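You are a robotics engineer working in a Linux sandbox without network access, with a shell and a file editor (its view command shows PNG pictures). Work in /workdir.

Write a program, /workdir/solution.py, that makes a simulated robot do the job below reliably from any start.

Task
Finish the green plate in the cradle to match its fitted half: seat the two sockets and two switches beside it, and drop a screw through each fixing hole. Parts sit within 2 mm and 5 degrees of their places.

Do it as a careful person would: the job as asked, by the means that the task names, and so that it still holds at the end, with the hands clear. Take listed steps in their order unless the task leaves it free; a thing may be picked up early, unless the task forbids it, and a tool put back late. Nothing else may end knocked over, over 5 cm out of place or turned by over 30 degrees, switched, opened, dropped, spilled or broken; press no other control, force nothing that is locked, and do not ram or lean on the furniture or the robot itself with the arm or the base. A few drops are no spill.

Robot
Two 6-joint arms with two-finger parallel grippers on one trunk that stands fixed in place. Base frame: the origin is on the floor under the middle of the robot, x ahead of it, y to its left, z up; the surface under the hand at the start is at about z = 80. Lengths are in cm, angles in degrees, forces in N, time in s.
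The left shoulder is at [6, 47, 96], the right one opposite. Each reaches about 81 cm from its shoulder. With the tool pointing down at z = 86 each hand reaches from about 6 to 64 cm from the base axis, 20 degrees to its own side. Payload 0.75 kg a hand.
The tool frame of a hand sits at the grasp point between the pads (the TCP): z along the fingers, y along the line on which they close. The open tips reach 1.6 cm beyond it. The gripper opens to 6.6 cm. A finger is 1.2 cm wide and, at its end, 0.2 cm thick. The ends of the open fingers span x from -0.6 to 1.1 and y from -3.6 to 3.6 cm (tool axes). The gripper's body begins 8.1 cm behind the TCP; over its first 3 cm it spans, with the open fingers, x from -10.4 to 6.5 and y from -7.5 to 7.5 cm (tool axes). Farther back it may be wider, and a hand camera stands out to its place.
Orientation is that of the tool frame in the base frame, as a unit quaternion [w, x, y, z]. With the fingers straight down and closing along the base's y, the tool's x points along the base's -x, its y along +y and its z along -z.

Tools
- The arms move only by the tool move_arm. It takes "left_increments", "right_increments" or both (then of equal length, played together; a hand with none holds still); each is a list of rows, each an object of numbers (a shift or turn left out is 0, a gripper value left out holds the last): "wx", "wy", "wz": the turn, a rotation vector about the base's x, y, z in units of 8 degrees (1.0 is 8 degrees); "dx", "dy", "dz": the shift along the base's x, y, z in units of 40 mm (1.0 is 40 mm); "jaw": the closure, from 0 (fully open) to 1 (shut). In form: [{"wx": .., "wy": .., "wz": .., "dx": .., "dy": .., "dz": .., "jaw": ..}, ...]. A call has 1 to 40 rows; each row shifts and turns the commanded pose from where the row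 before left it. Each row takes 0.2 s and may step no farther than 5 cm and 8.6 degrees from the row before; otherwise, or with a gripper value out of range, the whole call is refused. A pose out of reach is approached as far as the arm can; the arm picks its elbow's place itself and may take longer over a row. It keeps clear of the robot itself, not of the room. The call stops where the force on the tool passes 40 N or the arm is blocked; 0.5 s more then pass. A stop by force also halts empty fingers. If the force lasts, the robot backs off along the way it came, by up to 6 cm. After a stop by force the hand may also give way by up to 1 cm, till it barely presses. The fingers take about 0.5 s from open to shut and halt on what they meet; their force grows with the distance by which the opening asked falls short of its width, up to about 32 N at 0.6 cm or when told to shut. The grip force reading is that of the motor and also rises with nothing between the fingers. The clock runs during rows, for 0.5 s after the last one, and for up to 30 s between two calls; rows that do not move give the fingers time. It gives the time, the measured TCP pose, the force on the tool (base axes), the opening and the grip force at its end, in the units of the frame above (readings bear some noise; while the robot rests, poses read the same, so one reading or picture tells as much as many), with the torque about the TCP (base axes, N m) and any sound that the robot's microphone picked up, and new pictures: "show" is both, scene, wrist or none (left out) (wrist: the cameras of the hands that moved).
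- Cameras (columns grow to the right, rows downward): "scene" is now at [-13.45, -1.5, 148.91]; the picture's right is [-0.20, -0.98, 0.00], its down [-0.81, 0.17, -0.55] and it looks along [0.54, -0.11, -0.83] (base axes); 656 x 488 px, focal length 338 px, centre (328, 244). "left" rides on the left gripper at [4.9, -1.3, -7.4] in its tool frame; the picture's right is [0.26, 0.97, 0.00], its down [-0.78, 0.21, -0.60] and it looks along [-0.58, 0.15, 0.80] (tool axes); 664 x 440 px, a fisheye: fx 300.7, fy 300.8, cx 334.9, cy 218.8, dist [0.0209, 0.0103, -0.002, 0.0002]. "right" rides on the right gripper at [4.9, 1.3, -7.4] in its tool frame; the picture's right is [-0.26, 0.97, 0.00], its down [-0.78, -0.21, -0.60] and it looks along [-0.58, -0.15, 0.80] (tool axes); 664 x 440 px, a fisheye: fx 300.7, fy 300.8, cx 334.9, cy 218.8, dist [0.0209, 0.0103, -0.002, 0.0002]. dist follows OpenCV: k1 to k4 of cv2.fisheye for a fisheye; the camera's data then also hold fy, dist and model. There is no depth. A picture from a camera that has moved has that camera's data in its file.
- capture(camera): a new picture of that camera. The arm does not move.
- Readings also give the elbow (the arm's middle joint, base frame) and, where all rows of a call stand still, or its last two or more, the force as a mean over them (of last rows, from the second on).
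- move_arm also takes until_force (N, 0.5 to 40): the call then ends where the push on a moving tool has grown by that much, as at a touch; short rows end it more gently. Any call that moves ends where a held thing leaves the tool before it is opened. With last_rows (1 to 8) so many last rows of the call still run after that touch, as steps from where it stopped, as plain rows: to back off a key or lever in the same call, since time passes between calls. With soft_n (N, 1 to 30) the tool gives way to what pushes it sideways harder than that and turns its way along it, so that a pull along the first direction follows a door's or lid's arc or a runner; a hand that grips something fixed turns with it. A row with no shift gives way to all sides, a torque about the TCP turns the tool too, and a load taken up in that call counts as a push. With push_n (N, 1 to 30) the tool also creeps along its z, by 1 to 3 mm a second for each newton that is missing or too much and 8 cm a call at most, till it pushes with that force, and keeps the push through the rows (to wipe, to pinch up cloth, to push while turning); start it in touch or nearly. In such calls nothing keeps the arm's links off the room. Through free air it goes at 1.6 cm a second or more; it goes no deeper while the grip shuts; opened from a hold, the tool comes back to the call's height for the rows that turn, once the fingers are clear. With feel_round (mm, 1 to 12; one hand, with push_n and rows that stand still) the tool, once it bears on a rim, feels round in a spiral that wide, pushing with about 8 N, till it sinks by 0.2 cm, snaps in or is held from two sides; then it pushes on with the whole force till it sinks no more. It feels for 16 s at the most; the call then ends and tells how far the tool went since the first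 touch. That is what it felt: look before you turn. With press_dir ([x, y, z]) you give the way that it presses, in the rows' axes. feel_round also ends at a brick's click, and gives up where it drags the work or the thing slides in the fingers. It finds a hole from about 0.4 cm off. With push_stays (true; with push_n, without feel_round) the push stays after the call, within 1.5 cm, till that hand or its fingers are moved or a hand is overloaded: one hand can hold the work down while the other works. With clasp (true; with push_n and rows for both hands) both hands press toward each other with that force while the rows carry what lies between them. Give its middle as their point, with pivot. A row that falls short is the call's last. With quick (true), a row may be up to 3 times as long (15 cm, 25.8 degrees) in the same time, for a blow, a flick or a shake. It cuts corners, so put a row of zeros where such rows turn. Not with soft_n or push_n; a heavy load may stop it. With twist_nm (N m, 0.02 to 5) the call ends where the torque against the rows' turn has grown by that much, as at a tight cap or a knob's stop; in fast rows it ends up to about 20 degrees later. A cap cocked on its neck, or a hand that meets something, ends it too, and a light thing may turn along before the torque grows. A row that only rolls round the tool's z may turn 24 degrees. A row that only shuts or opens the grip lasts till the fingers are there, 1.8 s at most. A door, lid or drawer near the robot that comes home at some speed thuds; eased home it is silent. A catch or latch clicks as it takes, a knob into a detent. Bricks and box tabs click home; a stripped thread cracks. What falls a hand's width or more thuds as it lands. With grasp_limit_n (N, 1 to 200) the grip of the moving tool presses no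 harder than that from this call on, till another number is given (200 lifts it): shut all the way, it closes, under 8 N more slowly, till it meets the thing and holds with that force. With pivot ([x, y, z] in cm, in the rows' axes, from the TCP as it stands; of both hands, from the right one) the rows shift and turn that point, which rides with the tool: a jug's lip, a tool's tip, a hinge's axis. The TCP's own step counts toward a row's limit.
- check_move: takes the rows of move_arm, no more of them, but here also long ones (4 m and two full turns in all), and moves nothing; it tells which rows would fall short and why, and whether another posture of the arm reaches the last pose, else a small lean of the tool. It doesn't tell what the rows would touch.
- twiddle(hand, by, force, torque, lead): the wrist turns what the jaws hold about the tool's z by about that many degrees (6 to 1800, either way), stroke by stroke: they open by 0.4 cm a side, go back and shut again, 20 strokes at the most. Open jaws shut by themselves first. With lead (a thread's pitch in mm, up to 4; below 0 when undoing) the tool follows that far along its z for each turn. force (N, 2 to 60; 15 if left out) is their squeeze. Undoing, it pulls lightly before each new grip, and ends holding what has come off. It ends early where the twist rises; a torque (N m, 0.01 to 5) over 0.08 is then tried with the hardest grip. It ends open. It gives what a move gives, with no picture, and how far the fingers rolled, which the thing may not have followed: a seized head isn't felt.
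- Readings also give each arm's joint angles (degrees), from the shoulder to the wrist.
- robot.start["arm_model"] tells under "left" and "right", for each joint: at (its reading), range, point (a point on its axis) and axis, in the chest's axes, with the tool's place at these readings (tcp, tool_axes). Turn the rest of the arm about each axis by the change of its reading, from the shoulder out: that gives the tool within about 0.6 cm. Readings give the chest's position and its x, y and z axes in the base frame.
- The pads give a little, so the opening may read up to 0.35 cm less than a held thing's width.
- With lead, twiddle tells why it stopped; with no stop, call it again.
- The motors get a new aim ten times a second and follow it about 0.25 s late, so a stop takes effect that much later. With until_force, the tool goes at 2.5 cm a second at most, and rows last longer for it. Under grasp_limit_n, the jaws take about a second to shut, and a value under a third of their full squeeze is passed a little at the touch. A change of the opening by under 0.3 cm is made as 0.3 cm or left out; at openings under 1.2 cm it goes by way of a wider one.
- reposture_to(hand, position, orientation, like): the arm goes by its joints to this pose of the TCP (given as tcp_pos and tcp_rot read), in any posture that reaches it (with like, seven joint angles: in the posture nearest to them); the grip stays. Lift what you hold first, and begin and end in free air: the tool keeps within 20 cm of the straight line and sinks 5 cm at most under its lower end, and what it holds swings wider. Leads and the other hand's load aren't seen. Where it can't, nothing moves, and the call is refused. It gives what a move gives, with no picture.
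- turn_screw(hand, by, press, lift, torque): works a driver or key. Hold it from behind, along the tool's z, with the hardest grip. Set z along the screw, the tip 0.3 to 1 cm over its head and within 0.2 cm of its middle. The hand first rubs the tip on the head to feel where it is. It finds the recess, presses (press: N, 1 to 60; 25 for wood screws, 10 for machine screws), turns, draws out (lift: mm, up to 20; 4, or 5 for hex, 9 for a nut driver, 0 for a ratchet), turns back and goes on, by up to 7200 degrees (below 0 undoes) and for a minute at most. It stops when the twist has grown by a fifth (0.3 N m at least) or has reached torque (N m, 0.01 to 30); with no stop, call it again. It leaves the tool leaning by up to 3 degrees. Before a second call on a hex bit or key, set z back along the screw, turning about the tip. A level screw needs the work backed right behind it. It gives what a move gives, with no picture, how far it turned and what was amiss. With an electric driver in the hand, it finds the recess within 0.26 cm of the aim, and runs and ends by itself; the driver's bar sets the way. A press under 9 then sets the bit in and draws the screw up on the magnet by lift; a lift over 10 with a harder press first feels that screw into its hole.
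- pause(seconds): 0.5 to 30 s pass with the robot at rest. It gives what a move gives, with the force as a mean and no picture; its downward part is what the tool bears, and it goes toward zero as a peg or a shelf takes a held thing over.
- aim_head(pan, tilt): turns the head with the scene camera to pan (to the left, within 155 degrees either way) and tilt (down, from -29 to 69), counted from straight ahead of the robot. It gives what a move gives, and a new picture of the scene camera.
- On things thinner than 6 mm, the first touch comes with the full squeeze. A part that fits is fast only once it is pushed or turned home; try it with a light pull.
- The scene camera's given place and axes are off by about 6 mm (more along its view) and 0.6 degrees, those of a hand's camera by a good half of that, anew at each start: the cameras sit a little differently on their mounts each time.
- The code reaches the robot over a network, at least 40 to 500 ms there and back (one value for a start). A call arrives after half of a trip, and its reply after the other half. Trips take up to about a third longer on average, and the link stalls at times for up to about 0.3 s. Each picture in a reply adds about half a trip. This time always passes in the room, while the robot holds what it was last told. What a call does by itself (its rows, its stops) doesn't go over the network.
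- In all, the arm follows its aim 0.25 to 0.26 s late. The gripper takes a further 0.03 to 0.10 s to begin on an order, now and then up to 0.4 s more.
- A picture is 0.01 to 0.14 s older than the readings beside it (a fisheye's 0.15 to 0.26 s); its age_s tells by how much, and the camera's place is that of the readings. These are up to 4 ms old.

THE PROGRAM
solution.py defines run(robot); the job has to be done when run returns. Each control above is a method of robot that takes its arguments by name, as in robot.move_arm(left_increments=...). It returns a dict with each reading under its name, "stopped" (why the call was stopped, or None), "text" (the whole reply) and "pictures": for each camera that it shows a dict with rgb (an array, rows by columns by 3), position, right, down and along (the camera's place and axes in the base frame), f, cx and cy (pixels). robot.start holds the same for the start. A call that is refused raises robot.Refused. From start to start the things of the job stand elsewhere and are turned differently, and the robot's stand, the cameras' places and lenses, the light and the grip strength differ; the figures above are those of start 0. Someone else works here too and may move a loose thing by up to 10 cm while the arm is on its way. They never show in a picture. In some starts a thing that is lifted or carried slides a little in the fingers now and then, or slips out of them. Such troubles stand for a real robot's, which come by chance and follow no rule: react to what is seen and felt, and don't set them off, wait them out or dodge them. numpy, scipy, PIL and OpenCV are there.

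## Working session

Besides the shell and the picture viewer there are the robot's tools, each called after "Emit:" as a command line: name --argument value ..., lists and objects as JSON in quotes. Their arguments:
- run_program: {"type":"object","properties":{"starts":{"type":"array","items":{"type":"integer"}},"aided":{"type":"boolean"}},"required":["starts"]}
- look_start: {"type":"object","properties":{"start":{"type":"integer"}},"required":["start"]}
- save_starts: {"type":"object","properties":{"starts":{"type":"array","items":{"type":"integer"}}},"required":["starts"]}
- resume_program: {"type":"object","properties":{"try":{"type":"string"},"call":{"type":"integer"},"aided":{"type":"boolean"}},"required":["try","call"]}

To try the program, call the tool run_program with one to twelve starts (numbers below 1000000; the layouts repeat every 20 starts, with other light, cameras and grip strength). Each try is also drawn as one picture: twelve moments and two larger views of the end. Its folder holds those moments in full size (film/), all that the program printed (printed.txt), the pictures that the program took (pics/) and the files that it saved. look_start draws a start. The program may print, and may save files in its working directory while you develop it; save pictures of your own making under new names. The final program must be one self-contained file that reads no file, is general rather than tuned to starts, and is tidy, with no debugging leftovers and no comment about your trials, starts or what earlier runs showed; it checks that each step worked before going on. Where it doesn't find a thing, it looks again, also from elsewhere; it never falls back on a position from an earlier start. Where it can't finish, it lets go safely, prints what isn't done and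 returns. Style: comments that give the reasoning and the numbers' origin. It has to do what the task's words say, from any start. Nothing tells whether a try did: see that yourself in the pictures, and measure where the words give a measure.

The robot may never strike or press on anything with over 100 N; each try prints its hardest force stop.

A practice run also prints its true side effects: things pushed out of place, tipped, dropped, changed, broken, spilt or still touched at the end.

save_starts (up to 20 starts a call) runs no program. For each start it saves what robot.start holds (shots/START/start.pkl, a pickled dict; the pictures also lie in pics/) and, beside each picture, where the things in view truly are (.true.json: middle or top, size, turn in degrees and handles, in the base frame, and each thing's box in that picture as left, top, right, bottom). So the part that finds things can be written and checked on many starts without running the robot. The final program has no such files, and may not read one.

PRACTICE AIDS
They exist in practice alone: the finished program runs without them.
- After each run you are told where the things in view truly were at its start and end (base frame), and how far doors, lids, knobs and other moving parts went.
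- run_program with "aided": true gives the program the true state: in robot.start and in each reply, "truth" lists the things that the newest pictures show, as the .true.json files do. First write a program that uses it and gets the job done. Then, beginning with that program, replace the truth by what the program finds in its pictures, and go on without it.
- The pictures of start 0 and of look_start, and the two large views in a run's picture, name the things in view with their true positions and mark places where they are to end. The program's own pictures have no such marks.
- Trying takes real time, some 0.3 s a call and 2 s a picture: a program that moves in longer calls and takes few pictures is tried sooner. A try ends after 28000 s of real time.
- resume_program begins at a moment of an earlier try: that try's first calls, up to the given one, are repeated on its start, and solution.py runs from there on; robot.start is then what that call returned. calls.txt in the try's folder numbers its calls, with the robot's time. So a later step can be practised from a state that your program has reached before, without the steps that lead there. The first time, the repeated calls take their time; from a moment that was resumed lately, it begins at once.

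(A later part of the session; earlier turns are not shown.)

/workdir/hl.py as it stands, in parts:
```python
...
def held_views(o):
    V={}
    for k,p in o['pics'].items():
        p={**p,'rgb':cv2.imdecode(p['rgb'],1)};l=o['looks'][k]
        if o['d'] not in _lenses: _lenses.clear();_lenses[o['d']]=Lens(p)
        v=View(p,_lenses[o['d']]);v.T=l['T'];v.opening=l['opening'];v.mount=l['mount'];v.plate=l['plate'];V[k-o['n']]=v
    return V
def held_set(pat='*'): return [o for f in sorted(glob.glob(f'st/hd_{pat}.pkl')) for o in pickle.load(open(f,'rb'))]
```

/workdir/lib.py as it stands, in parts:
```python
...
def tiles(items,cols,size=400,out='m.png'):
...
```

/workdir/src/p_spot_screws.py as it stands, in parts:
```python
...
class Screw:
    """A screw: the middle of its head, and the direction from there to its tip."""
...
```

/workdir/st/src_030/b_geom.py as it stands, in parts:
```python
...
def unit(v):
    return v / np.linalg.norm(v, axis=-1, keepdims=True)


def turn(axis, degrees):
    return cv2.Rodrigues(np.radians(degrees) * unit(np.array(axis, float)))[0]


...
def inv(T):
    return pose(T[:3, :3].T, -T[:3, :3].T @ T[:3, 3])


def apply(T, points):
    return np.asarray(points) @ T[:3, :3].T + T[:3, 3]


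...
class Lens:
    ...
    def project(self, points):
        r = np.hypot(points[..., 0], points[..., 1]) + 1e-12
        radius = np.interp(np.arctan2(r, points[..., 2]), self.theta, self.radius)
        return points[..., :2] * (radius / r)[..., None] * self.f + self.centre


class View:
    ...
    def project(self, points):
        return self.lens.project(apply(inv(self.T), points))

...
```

```bash
cd /workdir && cat lib.py sy.py w4.py hd.py hl.py ed.py; ls runs | tail -20; ls runs/046*; nproc; free -g
```

```text
import glob,pickle,time,sys,os
for _f in sorted(glob.glob('/workdir/src/*.py')): exec(compile(open(_f).read(),_f,'exec'))
np.set_printoptions(precision=3,suppress=True,linewidth=200)
def save(n,im): cv2.imwrite(n,np.clip(im,0,255).astype(np.uint8)[...,::-1] if im.ndim==3 else np.clip(im,0,255).astype(np.uint8))
def d6(d): return np.r_[d[:3],np.degrees(d[3:])].round(2)
def ortho(v,x0,x1,y0,y1,z,c):
    g=np.dstack(np.meshgrid(np.arange(y0,y1,c),np.arange(x0,x1,c)))
    return sample(v.rgb,v.project(np.dstack([g[...,1],g[...,0],np.full(g.shape[:2],z)])))
def cal(n=47):
    L=pickle.load(open('runs/006_start0/log.pkl','rb'))[:n]
    lens={s:Lens([d for d in L if d['side']==s][0]['pictures'][s]) for s in ('left','right')}
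    V=[]
    for d,T in zip(L,pickle.load(open('cal/T.pkl','rb'))):
        v=View(d['pictures'][d['side']],lens[d['side']]);v.T=T;v.d=d;v.pattern,v.is_cloth=cloth_pattern(v);V.append(v)
    return V
def grid(im,x0,y0,c,step=1):
    im=np.ascontiguousarray(im)
    for k in range(-100,100,step):
        u=int(round((k-y0)/c));v=int(round((k-x0)/c))
        if 0<=u<im.shape[1]: im[:8,u]=0;cv2.putText(im,str(k),(u+2,18),0,.35,(0,0,0))
        if 0<=v<im.shape[0]: im[v,:8]=0;cv2.putText(im,str(k),(9,v+4),0,.35,(0,0,0))
    return im
def tiles(items,cols,size=400,out='m.png'):
    T=[]
    for it in items:
        im,(u,v),r=it[:3]
        M=np.array([[2*r/size,0,u-r+r/size],[0,2*r/size,v-r+r/size]])
        t=cv2.warpAffine(np.asarray(im,np.float32),M,(size,size),flags=cv2.INTER_CUBIC|cv2.WARP_INVERSE_MAP)
        if t.ndim==2: t=np.dstack([t]*3)
        t=np.ascontiguousarray(np.clip(t,0,255).astype(np.uint8))
        if len(it)>3: cv2.putText(t,str(it[3]),(3,14),0,.5,(0,0,0),3);cv2.putText(t,str(it[3]),(3,14),0,.5,(255,255,0))
        for pts,col in zip(it[4:],[(255,0,0),(0,0,255),(0,255,255)]):
            for p in np.reshape(pts,(-1,2)):
                q=(p-[u-r,v-r])*size/(2*r)-.5
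                if np.abs(q).max()<5000: cv2.circle(t,(int(q[0]*16),int(q[1]*16)),20,col,-1,cv2.LINE_AA,4)
        T.append(t)
    while len(T)%cols: T.append(T[0]*0)
    save(out,np.vstack([np.hstack(T[i:i+cols]) for i in range(0,len(T),cols)]))
from scipy.optimize import least_squares
def fitpar(model,x,views,reaches=(5,3,2,2),f=.4):
    """model(x,view)-> list of (image,world outline,contrast,free)"""
    x=np.array(x,float)
    for r in reaches:
        M=[[find_edges(v,im,o,r,c,fr) for im,o,c,fr in model(x,v)] for v in views]
        def res(x):
            return np.concatenate([((m[0]-v.project(o[:,0]))*m[1]).sum(1)[m[3]] for v,Ms in zip(views,M) for m,(im,o,c,fr) in zip(Ms,model(x,v))])
        s=least_squares(res,x,loss='cauchy',f_scale=f,max_nfev=10);x=s.x
    print('n',len(s.fun),'med',np.median(np.abs(s.fun)))
    return x
def tool(d,s):
    q=d[s+'_tcp_rot'];return pose(Rotation.from_quat([*q[1:],q[0]]).as_matrix(),d[s+'_tcp_pos'])
def readlog(f):
    f=open(f,'rb');L=[]
    try:
        while 1: L.append(pickle.load(f))
    except Exception: pass
    return L[0] if isinstance(L[0],list) else L
class Done(BaseException): pass
class Replay:
    replaying=True
    class Refused(Exception): pass
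    def __init__(s,d):
        s.log=[e for f in sorted(glob.glob(sorted(glob.glob(f'/workdir/runs/{d}*/'))[0]+'rec*.pkl')) for e in readlog(f)];s.name=d;s.n=0;s.start=s.get(0);s.truth=s.start.get('truth',[])
    def get(s,n):
        r=dict(s.log[n][2]);r['pictures']={k:{**p,'rgb':cv2.imdecode(p['rgb'],1)} for k,p in r['pictures'].items()};return r
    def __getattr__(s,name):
        def f(**kw):
            s.n+=1
            if s.n>=len(s.log) or s.log[s.n][0]!=name: raise Done(f'{s.n} {name}')
            r=s.get(s.n);s.truth=r.get('truth',[]);return r
        return f
import io,contextlib
def truths(R,name,upto=None):
    T=[]
    for n,k,r in R.log[:upto]:
        for t in r.get('truth',[]):
            if t['name']==name and all(np.linalg.norm(np.subtract(t['centre'],u['centre']))>.4 for u in T): T.append(t)
    return T
def quiet(): return contextlib.redirect_stdout(io.StringIO())
def sight_tile(view,T,S,label,r=120,c=None):
    good,bad=[],[]
    for v,im,o,con,fr in S:
        o=placed(T,o);uv,ac,seen,found=find_edges(v,im,o,2,con,fr);p=v.project(o[:,0]);ok=found&(np.linalg.norm(uv-p,axis=1)<1)
        good+=list(p[ok]);bad+=list(p[seen&~ok])
    return (view.rgb,view.project(T[None,:3,3])[0] if c is None else c,r,label,bad,good)
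def play(d,tail,hook=None):
    R=Replay(d);g=globals();g['R']=R;exec(open(tail).read(),g)
    try:
        with open('/tmp/log.txt','w') as f,contextlib.redirect_stdout(f): main(R)
    except (Done,Trouble) as e: print('end',repr(e))
say=lambda *a:print(*a,file=sys.stderr)
def surveyed(d):
    global R,J,W
    R=Replay(d);J=Job(R);W=J.place
    with quiet(): V=W.survey();J.screws.spot(V)
    return V
_lenses={}
def looks(d):
    return readlog(f'/workdir/runs/{d}/looks.pkl')
def view_of(R,l):
    p=R.get(l['n'])['pictures'][l['side']];k=(R.name,l['side'])
    if k not in _lenses: _lenses.clear();_lenses[k]=Lens(p)
    v=View(p,_lenses[k]);v.T=l['T'];v.opening=l['opening']
    v.free=np.float32(~grown(finger_mask(v.lens,l['mount'],l['opening']),3)&(v.lens.all_rays[...,2]>.5));return v
# stray data: pairs of plate views of a run
exec(open('lib.py').read())
def stray_sets(d):
    R=Replay(d);L=looks(d);out=[]
    def aim(l):
        T=l['T'];return apply(inv(l['plate']),T[:3,3]+14*(T@inv(l['mount']))[:3,:3]@turn(Y,-12)@Z)
    for a,b in zip(L,L[1:]):
        if not a['empty'] and a['opening']>6 and np.abs(aim(a)-(0,-4,0)).max()<1.2 and np.abs(aim(b)-(0,-10,0)).max()<1.2:
            tr=[(apply(inv(a['plate']),t['centre']),t['tilt']) for t in R.log[b['n']][2].get('truth',[])+R.log[a['n']][2].get('truth',[]) if t['name']=='fixing screw' and t['centre'][2]>82.8]
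            tr=[t for i,t in enumerate(tr) if all(np.linalg.norm(t[0]-u[0])>.3 for u in tr[:i])]
            out.append((b['n'],[view_of(R,a),view_of(R,b)],tr))
    W=object.__new__(Workplace);W.plate=L[-1]['plate'];W.block=L[-1]['block']
    return W,out
exec(open('sy.py').read())
W,S=stray_sets('046_start144');bare=S[0][1];I=[]
_fl=find_lying
def find_lying(v,*a):
    global CH;CH=v;r=_fl(v,*a)
    if a[1]>5: print('   ',a[2],[(round(float(s.score),2),apply(inv(W.plate),s.middle).round(1).tolist()) for s in _fl(v,*a[:-1],.2)])
    return r
for n,V,tr in S[1:]:
    print(n,tr);find_strays(V,bare,W)
    if n in (90,269,526,597):
        g=apply(W.plate,grid_points((0,-6),6,.025,.7))
        I+=[(laid_out(V,lambda v:cv2.split(v.rgb),g),(240,240),240,n),(255*laid_out(CH,lambda v:[v.gleam],g)[...,0],(240,240),240,n)]
tiles(I,4,400)
# collects the held-screw pictures of runs, with the true tilt when hung plumb
exec(open('lib.py').read())
import re
for d in sys.argv[1:]:
    R=Replay(d);L={l['n']:l for l in looks(d)};out=[];row=[]
    for line in open(f'runs/{d}/log.txt'):
        m=re.match(r'  held (\d+) \[(.*?)\] slant (\S+) lean (\S+) score (\S+)',line)
        if not m: continue
        n=int(m[1]);head=np.array(m[2].split(),float)
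        def tr(n):
            h=(L[n]['T']@inv(L[n]['mount']))[:3,3]
            S=[t for t in R.log[n][2]['truth'] if t['name']=='fixing screw']
            return min(S,key=lambda t:np.linalg.norm(t['centre']-h)+2*(t['centre'][2]<84))
        ns=[k for k in (n-4,n-2,n,n+2) if k in L]
        out.append(dict(d=d,n=n,head=head,slant=float(m[3]),lean=float(m[4]),looks={k:L[k] for k in ns},pics={k:R.log[k][2]['pictures']['right'] for k in ns},tilt={k:tr(k)['tilt'] for k in ns}))
        row.append(f"{n}:{float(m[3]):.0f}/{tr(n)['tilt']}>{tr(n+2)['tilt'] if n+2 in L and -3<float(m[3])<29 else '-'}")
    print(d,' '.join(row));pickle.dump(out,open(f'st/hd_{d}.pkl','wb'))
exec(open('lib.py').read())
def held_views(o):
    V={}
    for k,p in o['pics'].items():
        p={**p,'rgb':cv2.imdecode(p['rgb'],1)};l=o['looks'][k]
        if o['d'] not in _lenses: _lenses.clear();_lenses[o['d']]=Lens(p)
        v=View(p,_lenses[o['d']]);v.T=l['T'];v.opening=l['opening'];v.mount=l['mount'];v.plate=l['plate'];V[k-o['n']]=v
    return V
def held_set(pat='*'): return [o for f in sorted(glob.glob(f'st/hd_{pat}.pkl')) for o in pickle.load(open(f,'rb'))]
def sub(f,old,new,n=1):
    f='/workdir/src/'+f+'.py' if '/' not in f else f
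    s=open(f).read()
    assert s.count(old)>=1,('missing',f,old[:60])
    assert n==0 or s.count(old)==n,('count',s.count(old),old[:60])
    open(f,'w').write(s.replace(old,new))
def cut(f,a,b,new):
    f='/workdir/src/'+f+'.py' if '/' not in f else f
    s=open(f).read();i=s.index(a);j=len(s) if b is None else s.index(b,i+1)
    open(f,'w').write(s[:i]+new+s[j:])
030_start144
030_start154
030_start156
030_start158
031_start138
032_start138
033_start138
034_start138
035_start138
036_start134
037_start138
038_start138
039_start138
040_start158
041_start158
042_start158
043_start138
044_start158
045_start138
046_start144
calls.txt
film
film.png
log.txt
looks.pkl
pics
printed.txt
rec.pkl
rec_0224.pkl
rec_0420.pkl
rec_0616.pkl
rec_0799.pkl
solution.py
2
               total        used        free      shared  buff/cache   available
Mem:               3           0           3           0           0           3
Swap:              0           0           0
```

```bash
cd /workdir && cat src/m_parts.py
```

```text
# ---------------------------------------------------------------- sockets and switches

class PartWork:
    """Seats the parts. Only the right arm reaches the slots, and only with the part held by
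    its ends and the hand nearly upright; a part it cannot take so is first brought nearer."""

    def __init__(self, place):
        self.place = place
        self.lost = None                     # where a part fell or was missed
        self.tried = []                      # the places at which parts were to be taken

    def tries(self, part):
        return sum(np.linalg.norm((part.T[:3, 3] - spot)[:2]) < 1.5 for spot in self.tried)

    def find(self):
        """Notes the standing parts that are still wanted, by the head's camera, nearest first."""
        place = self.place
        place.park(place.left)
        place.park(place.right)
        parts = spot_parts(place.overview(apply(place.plate, 12 * Y)), place.plate, apply(place.plate, 15 * Y), 35)
        parts.sort(key=lambda part: np.linalg.norm(part.T[:3, 3] - apply(place.plate, 20 * Y)) / 200 - part.score)
        print("found", [(p.kind, round(float(p.score), 2), p.T[:2, 3].round(1).tolist()) for p in parts])  #DEV
        wanted = [kind for kind, _ in place.empty]
        place.parts = [part for kind in PART_WIDTH for part in [one for one in parts if one.kind == kind][:wanted.count(kind)]]
        place.parts.sort(key=lambda part: (self.tries(part), np.linalg.norm(part.T[:3, 3] - place.right.chain.shoulder)))

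    def nearer_arm(self, point):
        """The right arm as far as it looks straight down, beyond that the nearer one."""
        left, right = (np.linalg.norm((point - arm.chain.shoulder)[:2]) for arm in (self.place.left, self.place.right))
        return self.place.right if right < max(left, 54) else self.place.left

    def on_row(self, spot):
        return self.place.floor(spot + circle(3)).max() == FACE

    def examine(self, patch):
        """The part at this patch, seen from above and from three sides, or None."""
        place, arm = self.place, self.nearer_arm(patch)
        place.cover(arm, patch)
        lift = (place.floor(patch + circle(3)).max() - TABLE) * Z
        above = place.visit(arm, patch + lift, 18)
        if above is None:
            return None
        patches = spot_patches(above, place, patch, 6)
        if not patches and not self.on_row(patch):
            return None
        centre = min(patches, key=lambda other: np.linalg.norm(other - patch), default=patch)
        centre = above.meet(centre - above.eye, centre[2] + lift[2] / 2)
        views = [above, *filter(None, [place.visit(arm, centre + lift / 2, 17, swing, 36) for swing in (100, 0, -100)])]
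        part = fit_perched(views, centre, {kind for kind, _ in place.empty}) if self.on_row(patch) and len(views) > 2 else None
        if part is not None or not patches:
            return part
        part = fit_tumbled(views, place, centre)
        print("examined", place.robot.n, part.kind, apply(part.T, part.box.mean(0)).round(2), round(angle(part.T[:3, 2], Z)), round(part.score, 2))  #DEV
        if part.stands:
            part.T = pose(turn(Z, yaw_of(part.T)), (*part.T[:2, 3], PART_TOP))
        return part if part.score > 0.65 else None

    def seek(self, spots):
        """Looks with the hands' cameras for a part in any pose, from over each spot in turn.
        On the white row a part makes no patch, so a spot there is examined in any case."""
        place = self.place
        known = [part.T[:3, 3] for part in place.parts]
        for spot in spots:
            view = place.visit(self.nearer_arm(spot), spot, 24)
            patches = spot_patches(view, place, spot, 15) if view is not None else []
            for patch in patches + [spot + 1.2 * Z] * bool(self.on_row(spot)):
                if all(np.linalg.norm((patch - other)[:2]) > 2.5 for other in known):
                    known.append(patch)
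                    part = self.examine(patch)
                    if part is not None:
                        return part
        return None

    def next_part(self):
        """The part that was lost, else the nearest that the head sees well, else any that the hands find."""
        place = self.place
        if self.lost is not None:
            spot, self.lost = np.array([*self.lost[:2], TABLE]), None
            part = self.seek([spot, *(spot + circle(12, 4))])
            if part is not None:
                return part
        self.find()
        doubtful = [part.T[:3, 3] - 2 * Z for part in place.parts if part.score < 0.68]
        place.parts = [part for part in place.parts if part.score >= 0.68]
        around = [(x, y, TABLE - PLATE_TOP) for y in (10, -8, 28, -26) for x in (9, -7)]
        around += [(0, y, TABLE - PLATE_TOP) for y in (10, 3, -3, -10)]
        part = place.parts.pop(0) if place.parts else self.seek(doubtful + list(apply(place.plate, around)))
        if part is None:
            raise Trouble("no loose part is in view")
        return part

    def seats(self, kind):
        """The next slot for this kind, and the poses that the part may have in it."""
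        slot = next(slot for slot in self.place.empty if slot[0] == kind)
        return slot, [self.place.plate @ pose(turn(Z, yaw), (0, slot[1], FLANGE)) for yaw in (0, 180)]

    def choose_grasp(self, part, arms):
        """For a standing part: the arm, the hand's pose, and whether the part can go straight
        to its slot from there. None if no hand has the reach or the room."""
        options = []
        for arm, side, tilt, lean in itertools.product(arms, (90, -90, 0, 180), (0, 12, -12, 24, -24, 34, -36, -46), (0, 9, -9)):
            R = aimed(yaw_of(part.T) + side, tilt) @ turn(X, lean)
            may_seat = arm is self.place.right and abs(side) == 90 and abs(tilt) <= 24 and lean == 0
            # For the slot the fingertips end just under the flange, else well under it.
            T = pose(R, apply(part.T, -FLANGE / 2 * Z) + R[:, 2] * (0.38 if may_seat else 0.6))
            stretch = np.linalg.norm(apply(T, -21.5 * Z) - arm.chain.shoulder)
            # A hand that passes a part on reaches 4 cm farther with a little tilt.
            cost = ((abs(tilt) if may_seat else 100 + abs(abs(tilt) - 14)) + 4 * abs(lean) + 8 * (abs(side) != 90)
                    + 3 * max(stretch - 55, 0) + 3 * R[:, 0] @ unit(T[:3, 3] - arm.chain.shoulder))
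            if stretch < 61:
                options.append((cost, arm, T, may_seat))
        for _, arm, T, may_seat in sorted(options, key=lambda option: option[0]):
            if (self.place.clearance(T, arm.WIDE) > 0.4
                    and all(arm.posture(pose_) is not None for pose_ in (T, T @ pose(None, -5 * Z), shifted(T, 3 * Z)))):
                return arm, T, may_seat and all(arm.posture(shifted(seat @ inv(part.T) @ T, 4 * Z)) is not None
                                                for seat in self.seats(part.kind)[1])
        return None

    def measure(self, view, part):
        """Finds the part anew in a close picture; it may have been moved. Tells whether it is there."""
        near = [found.T for found in spot_parts(view, self.place.plate, part.T[:3, 3], 11) if found.kind == part.kind]
        near = sorted(near, key=lambda T: np.linalg.norm(T[:3, 3] - part.T[:3, 3]))[:1]
        prior = stiffness((1, 1, 0.01), (0.1, 0.1, 10)) if view.located else stiffness((1, 1, 0.2), (1, 1, 10))
        fits = []
        for T in near + [part.T]:
            for yaw in (0, 90, 180, 270) if part.kind == "socket" else (0,):
                fits.append(fit_part(view, part.kind, T @ pose(turn(Z, yaw)), prior))
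        T, share, count = max(fits, key=lambda fit: fit[2] * holes_show(view, part.kind, fit[0]))
        print("  measure", part.kind, T[:3, 3].round(2), round(yaw_of(T), 1), round(share, 2), [f[2] for f in fits])  #DEV
        if share < 0.5 or count < 50:
            return False
        part.T = T if part.kind == "socket" else stands_for(T, part.T)
        return True

    def pick(self, part, arm, grasp, direct):
        """Takes a standing part, looking at it anew on the way down. Tells whether it can go straight to its slot."""
        place = self.place
        print("pick", part.kind, arm.side, direct, (inv(part.T) @ grasp)[:3, :3].round(2).tolist())  #DEV
        place.cover(arm, part.T[:3, 3] - 2 * Z)
        place.make_way(arm)
        for _ in range(3):
            arm.travel(grasp @ pose(None, -5 * Z), PLATE_TOP + 3.5)
            expected = part.T
            if not self.measure(place.look(arm), part):
                raise Trouble(f"the {part.kind} is not where it was seen")
            if np.abs(between(stands_for(part.T, expected), expected) * [1, 1, 1, 0, 0, 8]).max() < 1.5:
                break
            choice = self.choose_grasp(part, [arm])
            if choice is None:
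                raise Trouble(f"the {part.kind} has been moved out of the {arm.side} hand's reach")
            _, grasp, direct = choice
        else:
            raise Trouble(f"the {part.kind} does not lie still")
        grasp = inv(part.T) @ stands_for(part.T, expected) @ inv(expected) @ grasp
        arm.line(part.T @ grasp @ pose(None, -2 * Z))
        expected = part.T
        if not self.measure(place.look(arm), part) or np.abs(between(part.T, expected) * [1, 1, 1, 0, 0, 8]).max() > 0.8:
            raise Trouble(f"the {part.kind} has moved")
        arm.settle(part.T @ grasp @ pose(None, -1.3 * Z), (0.3, 0.2, 0.3), 0.7 * Z)
        arm.settle(part.T @ grasp, (0.2, 0.2, 0.1), 0.7 * Z)
        arm.grip(0, grasp_limit_n=200)
        width = PART_LENGTH if abs(grasp[0, 1]) > 0.7 else PART_WIDTH[part.kind]
        print("  gripped", arm.opening, width)  #DEV
        if not -0.6 < arm.opening - width < 0.3:
            raise Trouble(f"the fingers missed the {part.kind}")

        # While the part still stands on the table its height and level are known, which a
        # single picture tells only roughly.
        view = place.look(arm)
        centred = shifted(part.T, arm.hand[:3, 1] * -apply(inv(arm.hand), part.T[:3, 3])[1])
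        aside = np.cross(Z, arm.hand[:3, 1])
        fits = [fit_part(view, part.kind, shifted(centred, by * aside), stiffness((0.2, 0.2, 0.003), (0.2, 0.2, 3)), (6, 3, 2, 2))
                for by in (0, 0.15, -0.15, 0.3, -0.3)]
        T = max(fits, key=lambda fit: fit[2] * holes_show(view, part.kind, fit[0]))[0]
        part.sure = holes_show(view, part.kind, T) > 0.3        # a steeply tilted hand sees the face edge-on
        part.T = T if part.sure else centred
        print("  first fit", part.sure, [fit[2] for fit in fits], between(centred, part.T)[:3].round(2))  #DEV
        part.held, arm.holds = inv(arm.hand) @ part.T, part
        self.lift(arm, part, 1.0)
        return direct

    def lift(self, arm, part, height):
        """Lifts a part; one that lies partly under the plate's rim is first drawn out from there."""
        corners = apply(inv(self.place.plate) @ part.T, part.corners)
        under = CRADLE[1, 0] - np.abs(corners[:, 0]).min()
        if under > 0 and corners[:, 2].mean() < -0.5 and abs(corners[:, 1].mean()) < CRADLE[1, 1]:
            out = self.place.plate[:3, 0] * np.sign(corners[:, 0].mean())
            arm.line(shifted(arm.hand, under * out + 0.3 * Z), pace=0.5, free=False)
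        arm.line(shifted(arm.hand, height * Z), pace=0.7, free=part.sure)

    def rescue(self, part):
        """Takes a part that lies anyhow, so as to stand it up, and gives the arm.

        The hand leans toward the part's face as far as it can. Leaning the other way it then
        sets the part down up to 90 degrees nearer to upright; face down takes two such turns.
        """
        place, options = self.place, []
        fingers = hand_points(Arm.WIDE)[0]
        for axis, sign, askew, tilt, depth in itertools.product(range(3), (1, -1), (0, 12, 24), range(-48, 41, 8), (0.8, 0.4, 0.1)):
            line = sign * part.T[:3, axis]
            slope = 90 - angle(line, Z)
            lean = slope - np.clip(slope, -askew, askew)
            R = turn(Z, bearing(line) - 90) @ turn(X, lean) @ aimed(0, tilt)
            T = pose(R, apply(part.T, part.box.mean(0) if axis == 2 else -FLANGE / 2 * Z) + depth * R[:, 2])
            T[2, 3] += max(TABLE + 0.12 - apply(T, fingers)[:, 2].min(), 0)
            cost = (2 * max(angle(R[:, 2], -part.T[:3, 2]) - 32, 0) + 0.5 * angle(R[:, 2], -Z) + askew
                    + (0, 10, 200)[axis] - 30 * depth)
            for arm in (place.right, place.left) if abs(lean) < 45 else ():
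                if np.linalg.norm(apply(T, -21.5 * Z) - arm.chain.shoulder) < 61:
                    options.append((cost + 10 * (arm is not self.nearer_arm(T[:3, 3])), arm, T, line))
        for cost, arm, T, line in sorted(options, key=lambda option: option[0]):
            path = [T @ pose(None, -back * Z) for back in (4.5, 2, 0)]
            if (min(place.clearance(one, opening) for one in path for opening in (arm.WIDE, PART_LENGTH)) > 0.1
                    and all(arm.posture(one) is not None for one in path + [shifted(T, 4 * Z)])):
                break
        else:
            self.lost = None                 # another part may be in the way, and goes first
            raise Trouble(f"no arm can take the {part.kind}")
        print("rescue", arm.side, round(cost), "lean", round(angle(T[:3, 2], -Z)), (inv(part.T) @ T)[:3, 1:].T.round(2).tolist())  #DEV
        place.cover(arm, part.T[:3, 3])
        place.make_way(arm)
        arm.travel(path[0], place.HIGH)
        place.look(arm)
        arm.settle(path[0], (0.3, 0.2, 0.4), Z, 3)
        arm.line(T, pace=0.5, free=False)
        arm.line(T, pace=0.5, free=False)
        arm.grip(0, grasp_limit_n=200)
        print("  gripped", arm.opening, apply(inv(T), arm.hand[:3, 3]).round(2))  #DEV
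        if arm.opening < 0.3:
            raise Trouble(f"the fingers missed the {part.kind}")
        squared = nudged(part.T, np.r_[0, 0, 0, np.cross(line, T[:3, 1])])
        part.held, arm.holds = inv(arm.hand) @ squared, part
        self.lift(arm, part, 3.0)
        return arm

    def check_hold(self, arm, part):
        """Measures how the part sits in the fingers now.

        A part that slides goes down by its weight. That much is taken from the picture, which
        is good to 0.3 mm across the line of sight and 1.5 mm along it; any other change
        leaves the pose unsure.
        """
        close = self.place.look(arm)
        close.T = arm.mount
        if arm.opening < 0.2:
            raise Trouble(f"the {part.kind} has slipped out")
        seen = fit_held(close, part.kind, part.held) if part.sure else None
        if seen is None:
            part.sure = False
            return
        change, down = between(part.held, seen), -part.held[:3, 2]
        sight = unit((seen[:3, 3] - close.eye) * (1, 0, 1))
        weight = np.diag([1, 0, 1]) / 0.03 ** 2 + np.outer(sight, sight) * (0.15 ** -2 - 0.03 ** -2)
        slide = down @ weight @ change[:3] / (down @ weight @ down + 0.2 ** -2)
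        rest = change[:3] - slide * down
        part.sure &= rest @ weight @ rest < 12 and abs(change[4]) < np.radians(8)
        print("  hold", part.sure, (change * [1, 1, 1, 57, 57, 57]).round(2), "slide", round(slide, 2), "rest", round(rest @ weight @ rest, 1))  #DEV
        part.held = shifted(part.held, slide * down + rest - sight * (sight @ rest)) if part.sure else seen

    def set_down(self, arm, part):
        """Sets the part on a free spot, as upright as the hand can lean, for the right hand to take anew."""
        place, upright = self.place, part.held[:3, :3].T

        def rested(hand):
            points = np.vstack([apply(part.held, part.corners), hand_points(arm.WIDE)[0]])
            return shifted(hand, (TABLE - apply(hand, points)[:, 2].min()) * Z)
        shortfalls = sorted({max(angle(upright[:, 2], -Z) - lean, 0) for lean in (52, 46, 38, 28, 14)})
        spots = place.free_spots(part, arm)[:40]
        for short, swing, spot in itertools.product(shortfalls, (0, 45, -45, 90, -90, 180), spots):
            R = turn(np.cross(upright[:, 2], -Z) + 1e-9, short) @ upright
            hand = rested(pose(turn(Z, bearing(spot - arm.chain.shoulder) + swing + 90 - bearing(R[:, 1])) @ R, spot))
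            if place.clearance(hand, arm.WIDE) > 0.1 and all(arm.posture(shifted(hand, up * Z)) is not None for up in (0, 5)):
                break
        else:
            raise Trouble(f"the {part.kind} cannot be set down")
        print("  stage", spot.round(1), swing, "short", round(short))  #DEV
        arm.travel(shifted(hand, 1.5 * Z), PLATE_TOP + 2 + max(hand[2, 3] - TABLE, 1.2 if part.stands else 3.5))
        self.check_hold(arm, part)
        arm.settle(shifted(rested(hand), 0.5 * Z), (0.5, 0.5, 0.2), Z, 2)
        arm.line(shifted(rested(hand), -0.1 * Z), pace=0.2, free=False)
        arm.release(arm.WIDE)
        self.lost, self.tried = None if part.sure else spot, []

    def seat(self, arm, part):
        """Lowers the part into its slot: the terminals first, which have room, then the body,
        which has 1 mm a side. A body that meets the plate stops 1 cm over its seat; one that
        goes in gets on till the fingertips meet the plate, and drops the rest when let go.
        Tells whether it went in."""
        place = self.place
        slot, seats = self.seats(part.kind)
        turned = 0 if part.kind == "socket" else int((seats[0] @ inv(part.held))[:3, 0] @ place.plate[:3, 1] > 0)

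        def over(height):
            return shifted(self.seats(part.kind)[1][turned], height * Z) @ inv(part.held)

        def offset():
            return apply(inv(self.seats(part.kind)[1][0]), (arm.hand @ part.held)[:3, 3])
        arm.travel(over(3.0), PLATE_TOP + 3.5)
        for _ in range(4):
            self.check_hold(arm, part)
            if not part.sure:
                return False
            arm.settle(over(2.0), (0.12, 0.15, 0.25), 0.6 * Z)
            arm.settle(over(1.35), (0.07, 0.07, 0.15), 0.4 * Z)
            lowest = PLATE_TOP + 0.05 - apply(over(0), hand_points(arm.opening)[0])[:, 2].min()
            for height in (0.65, lowest):
                arm.line(over(max(height, lowest, 0.1)), pace=0.15, free=False)
                print("  down", offset().round(2), round(lowest, 2))  #DEV
                if offset()[2] > 0.9:
                    break
            if offset()[2] < 0.7:
                arm.release(arm.WIDE)
                return True
            arm.line(shifted(arm.hand, (2.8 - offset()[2]) * Z), pace=0.5, free=False)
        return False

    def is_seated(self, view, slot):
        """Whether a picture shows the slot's part in its place: the task allows 2 mm and 5 degrees."""
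        kind, y = slot
        seat = self.place.plate @ pose(None, (0, y, FLANGE))
        T, share, count = fit_part(view, kind, seat, stiffness((0.1, 0.1, 0.02), 1), (6, 3, 2))
        off = between(seat, T)
        print("  seated", (off * [1, 1, 1, 57, 57, 57]).round(2), round(share, 2), count)  #DEV
        right_way = kind == "switch" or np.median(darkness(view, apply(T, np.multiply(SOCKET_HOLES, (1, 1, 0))))) > 0.3
        return right_way and share > 0.55 and count > 40 and np.abs(off * [1, 1, 1, 2.3, 2.3, 2.3]).max() < 0.2

    def review(self):
        """Looks at the plate after a mishap: it may have shifted in the cradle, and a part may sit after all."""
        place = self.place
        views = place.plate_views()
        bare = [copy.copy(view) for view in views if view.located]
        for view in bare:
            view.free = view.free * ~grown(cv2.erode(view.pale, disc(2)) > 0.5, 8)
        if bare:
            place.fit_plate(bare, (6, 3, 2))
        place.empty[:] = [slot for slot in place.empty if not any(self.is_seated(view, slot) for view in views)]

    def step(self):
        """Takes one part, and seats it or brings it to where it can be taken better.
        One that has twice not been got as a standing part is then taken as a tumbled one."""
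        place = self.place
        if self.lost is not None and box_distance(self.lost, place.plate, CRADLE) < 8:
            self.review()
        if not place.empty:
            return
        part = self.next_part()
        self.lost = part.T[:3, 3]
        self.tried.append(self.lost)
        choice = self.choose_grasp(part, (place.right, place.left)) if part.stands and self.tries(part) % 3 else None
        if choice is None:
            self.set_down(self.rescue(part), part)
        elif not (self.pick(part, *choice) and self.seat(choice[0], part)):
            self.set_down(choice[0], part)
        else:
            slot, (seat, _) = self.seats(part.kind)
            self.lost = seat[:3, 3]
            if not self.is_seated(place.look(place.right), slot):
                raise Trouble(f"the {part.kind} does not sit in its slot")
            place.empty.remove(slot)
            self.lost = None
```

```bash
cd /workdir && cat src/l_spot_parts.py; df -h /workdir | tail -1; du -sh runs
```

```text
# ---------------------------------------------------------------- seeing sockets and switches

class Part:
    def __init__(self, kind, T, score):
        self.kind, self.T, self.score = kind, T, score
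        self.corners = np.concatenate([box_corners(np.eye(4), box) for box in part_pieces(kind)])
        self.box = np.array([self.corners.min(0), self.corners.max(0)])
        self.held = None                     # its pose in the hand frame
        self.sure = False                    # whether that is known well enough for the slot

    @property
    def stands(self):
        return angle(self.T[:3, 2], Z) < 12 and abs(self.T[2, 3] - PART_TOP) < 0.45


def spot_parts(view, plate, centre, reach):
    """The loose parts in a picture, roughly: white patches of a part's shape with cloth round them."""
    found = []
    for kind, width in PART_WIDTH.items():
        def stencil(points):
            face, around = (within(points, 0 * X, PART_LENGTH + rim, width + rim) for rim in (0, 1.8))
            return [face - 0.7 * face.sum() * (around & ~face) / (around & ~face).sum()]
        found += [(score, kind, T) for score, T in find_shape([view], lambda view: [view.white], stencil, 4.6, centre,
                                                              reach, PART_TOP, range(0, 180, 6), 0.2, 0.55)]
    parts = []
    for score, kind, T in sorted(found, key=lambda match: -match[0]):
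        ring = view.project(apply(T, rectangle(np.zeros(3), PART_LENGTH + 3, PART_WIDTH[kind] + 3, 0.3, 0)[:, 0]))
        on_cloth = sample(view.magenta * view.free, ring).sum() > 0.2 * sample(view.free, ring).sum()
        if on_cloth and all(box_distance(T[:3, 3], at, box) > 0.6
                            for at, box in [(plate, CRADLE)] + [(part.T, part.box) for part in parts]):
            parts.append(Part(kind, T, score))
    return parts


def loose_pale(view, place):
    """Each pixel's vote, 1 to -1, on whether it shows a loose part; 0 where it cannot tell."""
    known = view.free
    for kind, y in [(kind, -y) for kind, y in SLOTS] + [slot for slot in SLOTS if slot not in place.empty]:
        seated = inv(view.T) @ place.plate @ pose(None, (0, y, FLANGE))
        known = known * ~grown(hull_mask(view.lens, box_corners(seated, part_pieces(kind)[0])), 3)
    return np.float32((2 * view.pale - 1) * known)


def spot_patches(view, place, centre, reach):
    """The middles of the colourless patches on cloth or plate that may be a part, however it lies."""
    points, votes = grid_points(centre, reach, 0.2, TABLE + 1.2), loose_pale(view, place)
    ground = view.free * (view.magenta | view.leafy)
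    patches = []
    for at in peaks(blur(sample(votes, view.project(points)), 3), 0.15, 18):
        ring = view.project(points[at] + circle(5, 36))
        seen = sample(view.free, ring).sum()
        if sample(ground, ring).sum() > 0.2 * seen and sample(votes, ring).sum() < -0.2 * seen:
            patches.append(points[at])
    return patches


def fit_tumbled(views, place, centre):
    """The part at a patch, in whatever pose its silhouettes fit these pictures best.
    Its score is the mean vote inside them less that just outside, halved: 1 at best."""
    cell, frames = 0.1, []
    for view in views:
        sight = unit(centre - view.eye)
        right = unit(np.cross(sight, X))
        frame = pose(np.column_stack([right, np.cross(sight, right), sight]), centre)
        votes = sample(loose_pale(view, place), view.project(apply(frame, grid_points((0, 0), 7, cell, 0))))
        frames.append((inv(frame), np.linalg.norm(centre - view.eye), votes))
    levels = set(place.floor(centre + circle(3)))

    def silhouettes(corners):
        for into, distance, votes in frames:
            local = apply(into, corners)
            uv = local[:, :2] * distance / (distance + local[:, 2:]) / cell + len(votes) // 2
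            mask = np.zeros(votes.shape, np.uint8)
            for piece in np.int32(16 * uv).reshape(2, 8, 2):
                cv2.fillConvexPoly(mask, cv2.convexHull(piece), 1, cv2.LINE_8, 4)
            yield votes, mask

    def tried(part, T):
        """The part at T, let down till it rests on something, with the sum of the votes for it."""
        corners = apply(T, part.corners)
        gap = (corners[:, 2] - place.floor(corners)).min()
        T = shifted(T, -min(max(gap, 0), corners[:, 2].min() - TABLE) * Z)
        return sum(votes[mask > 0].sum() for votes, mask in silhouettes(apply(T, drawn(part)))), T

    def drawn(part):
        """Without the terminals, which are brass."""
        return np.maximum(part.corners, part.box[0] + 0.5 * Z)
    fits = []
    for kind in {slot[0] for slot in place.empty}:
        part, starts = Part(kind, None, 0), []
        for R, floor in itertools.product(Rotation.random(1500, random_state=0).as_matrix(), levels):
            middle = R @ (0, 0, -0.5)
            height = floor + middle[2] - (part.corners @ R[2]).min()
            starts.append(tried(part, pose(R, views[0].meet(centre - views[0].eye, height) - middle)))
        fits_of_kind = sorted(starts, key=lambda fit: -fit[0])
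        for step, kept in ((0.6, 40), (0.3, 24), (0.15, 12), (0.07, 6), (0.03, 2)):
            climbed = []
            for fit in fits_of_kind[:kept]:
                for _ in range(8):
                    before = fit[0]
                    for move in np.vstack([np.eye(6), -np.eye(6)]) * step * (1, 1, 1, 0.5, 0.5, 0.5):
                        fit = max(fit, tried(part, nudged(fit[1], move)), key=lambda fit: fit[0])
                    if fit[0] == before:
                        break
                climbed.append(fit)
            fits_of_kind = sorted(climbed, key=lambda fit: -fit[0])
        total, part.T = fits_of_kind[0]
        fits.append((total, part))
    part = max(fits, key=lambda fit: fit[0])[1]
    shapes = list(silhouettes(apply(part.T, drawn(part))))
    inside = np.concatenate([votes[mask > 0] for votes, mask in shapes])
    outside = np.concatenate([votes[grown(mask, 4) & ~grown(mask, 1)] for votes, mask in shapes])
    part.score = (inside.sum() / (np.abs(inside).sum() + 50) - outside.sum() / (np.abs(outside).sum() + 1)) / 2
    return part


def fit_perched(views, centre, kinds):
    """A part that stands on top of the seated ones, or None. White on white leaves no silhouette,
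    but its fixing holes are two points, well over the plate, that are dark in all pictures."""
    levels = np.array([grid_points(centre, 7, 0.06, FACE + height) for height in np.arange(1, 3, 0.08)])
    dark = np.array([blur(np.sort([darkness(view, level) for view in views], 0)[:3].mean(0), 1.5) for level in levels])
    spots = [levels[dark[:, v, u].argmax(), v, u] for v, u in peaks(dark.max(0), 0.25, 10)[:30]]
    fits = []
    for (a, b), kind in itertools.product(itertools.permutations(spots, 2), kinds):
        if abs(np.linalg.norm(a - b) - 2 * FIXING) < 0.2:
            x, y = unit(a - b), unit(np.cross(Z, a - b))
            T, share, count = fit_outlines(pose(np.column_stack([x, y, np.cross(x, y)]), (a + b) / 2),
                                           lambda T: [s for view in views for s in part_sightings(view, T, kind)],
                                           stiffness(0.2, 6), (8, 4, 2, 2))
            fits.append((count, Part(kind, T, min(share, np.median([holes_show(view, kind, T) for view in views])))))
    print("perched", len(spots), sorted([(count, part.kind, round(float(part.score), 2)) for count, part in fits])[::-1][:4])  #DEV
    return max([fit for fit in fits if fit[1].score > 0.35], key=lambda fit: fit[0], default=(0, None))[1]


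def fit_held(view, kind, held):
    """A part's pose between the fingers, with view.T in the hand frame, or None.

    Flat pads let it only slide and pivot about the closing line. The fixing holes lie on a
    parallel to that line, so they tell the slide; the outline then tells the pivoting.
    """
    spots = grid_points((0, 0), 2.0, 0.03, 0)[..., [0, 2, 1]]
    ring = circle(0.38, 8) @ held[:3, :3].T
    scores = np.min([darkness(view, spots + at) - np.max([darkness(view, spots + at + r) for r in ring], 0) / 2
                     for at in apply(held, [FIXING * X, -FIXING * X])], 0)
    scores = blur(scores, 2) - 0.1 * np.linalg.norm(spots, axis=-1)
    print("   holes", scores.max().round(2))  #DEV
    if scores.max() < 0.08:
        return None
    held = shifted(held, spots.reshape(-1, 3)[np.argmax(scores)])
    fits = []
    for pitch in range(-50, 51, 5):
        T, _, count = fit_part(view, kind, nudged(held, [0, 0, 0, 0, np.radians(pitch), 0]),
                               stiffness((0.01, 0.05, 0.01), 0.1), (3, 2))
        fits.append((count - min(2 * abs(pitch), 22), T))
    return max(fits, key=lambda fit: fit[0])[1]


def stands_for(T, other):
    """T or T turned end for end, whichever is nearer to the other pose."""
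    return T if T[:3, 0] @ other[:3, 0] > 0 else T @ pose(turn(Z, 180))
/dev/vda        252G  6.2G   76G   8% /
3.7G	runs
```

```bash
cd /workdir && ls st | head -50; python3 hd.py 036_start134 039_start138 042_start158 043_start138 044_start158 045_start138 046_start144
```

```text
ck_030_start134_335.pkl
ck_030_start134_455.pkl
ck_030_start138_308.pkl
ck_030_start144_206.pkl
ck_030_start144_416.pkl
ck_030_start154_381.pkl
ck_030_start154_554.pkl
ck_030_start154_649.pkl
ck_030_start158_191.pkl
drop_43.pkl
drop_44.pkl
drop_46.pkl
drop_48.pkl
drop_50.pkl
drop_53.pkl
drop_55.pkl
drop_56.pkl
hd_030_start107.pkl
hd_030_start134.pkl
hd_030_start136.pkl
hd_030_start138.pkl
hd_030_start144.pkl
hd_030_start154.pkl
hd_030_start156.pkl
hd_030_start158.pkl
held_018_start21.pkl
src_019
src_021
src_022
src_030
sv_018_20_31.pkl
sv_018_21_31.pkl
sv_018_22_31.pkl
sv_018_23_31.pkl
sv_019_40_31.pkl
sv_019_41_31.pkl
sv_019_45_31.pkl
sv_019_49_31.pkl
sv_019_51_31.pkl
sv_019_51_363.pkl
sv_019_51_408.pkl
sv_019_52_31.pkl
sv_019_52_395.pkl
sv_020_43_31.pkl
sv_020_44_31.pkl
sv_020_46_31.pkl
sv_020_48_31.pkl
sv_020_50_31.pkl
sv_020_53_31.pkl
sv_020_55_31.pkl
036_start134 70:20/3>2 110:22/3>3 150:19/1>1 180:20/1>2
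039_start138 27:19/1>0
042_start158 28:18/4>2
043_start138 30:19/5>1
044_start158 81:19/5>0
045_start138 53:27/9>2
046_start144 22:19/3>- 51:14/1>6 75:15/3>- 129:18/1>2 157:17/4>- 187:18/1>2 254:9/12>- 315:19/6>7 337:29/17>- 348:19/3>4 402:10/8>- 469:19/2>2 511:15/20>- 617:16/7>3
```

```bash
cd /workdir && cat > w5.py <<'E'
exec(open('hl.py').read())
S=[o for o in held_set('046*') if o['n'] in (51,315,511,617)];I=[]
for o in S:
    V=held_views(o);m=V[0].mount
    sc=Screw(o['head'],unit(turn(Y,o['slant'])@Z+np.radians(o['lean'])*Y),0)
    c=V[0].lens.project(apply(inv(m),[sc.head,sc.tip]))
    for k in (-4,-2,0): I.append((V[k].rgb,c.mean(0),40,f"{o['n']} {k} {o['tilt'][o['n']+k]}",c))
    I.append((255*V[0].steel,c.mean(0),40,'steel',c))
tiles(I,4,300)
E
python3 w5.py
```

```text
(no output)
```

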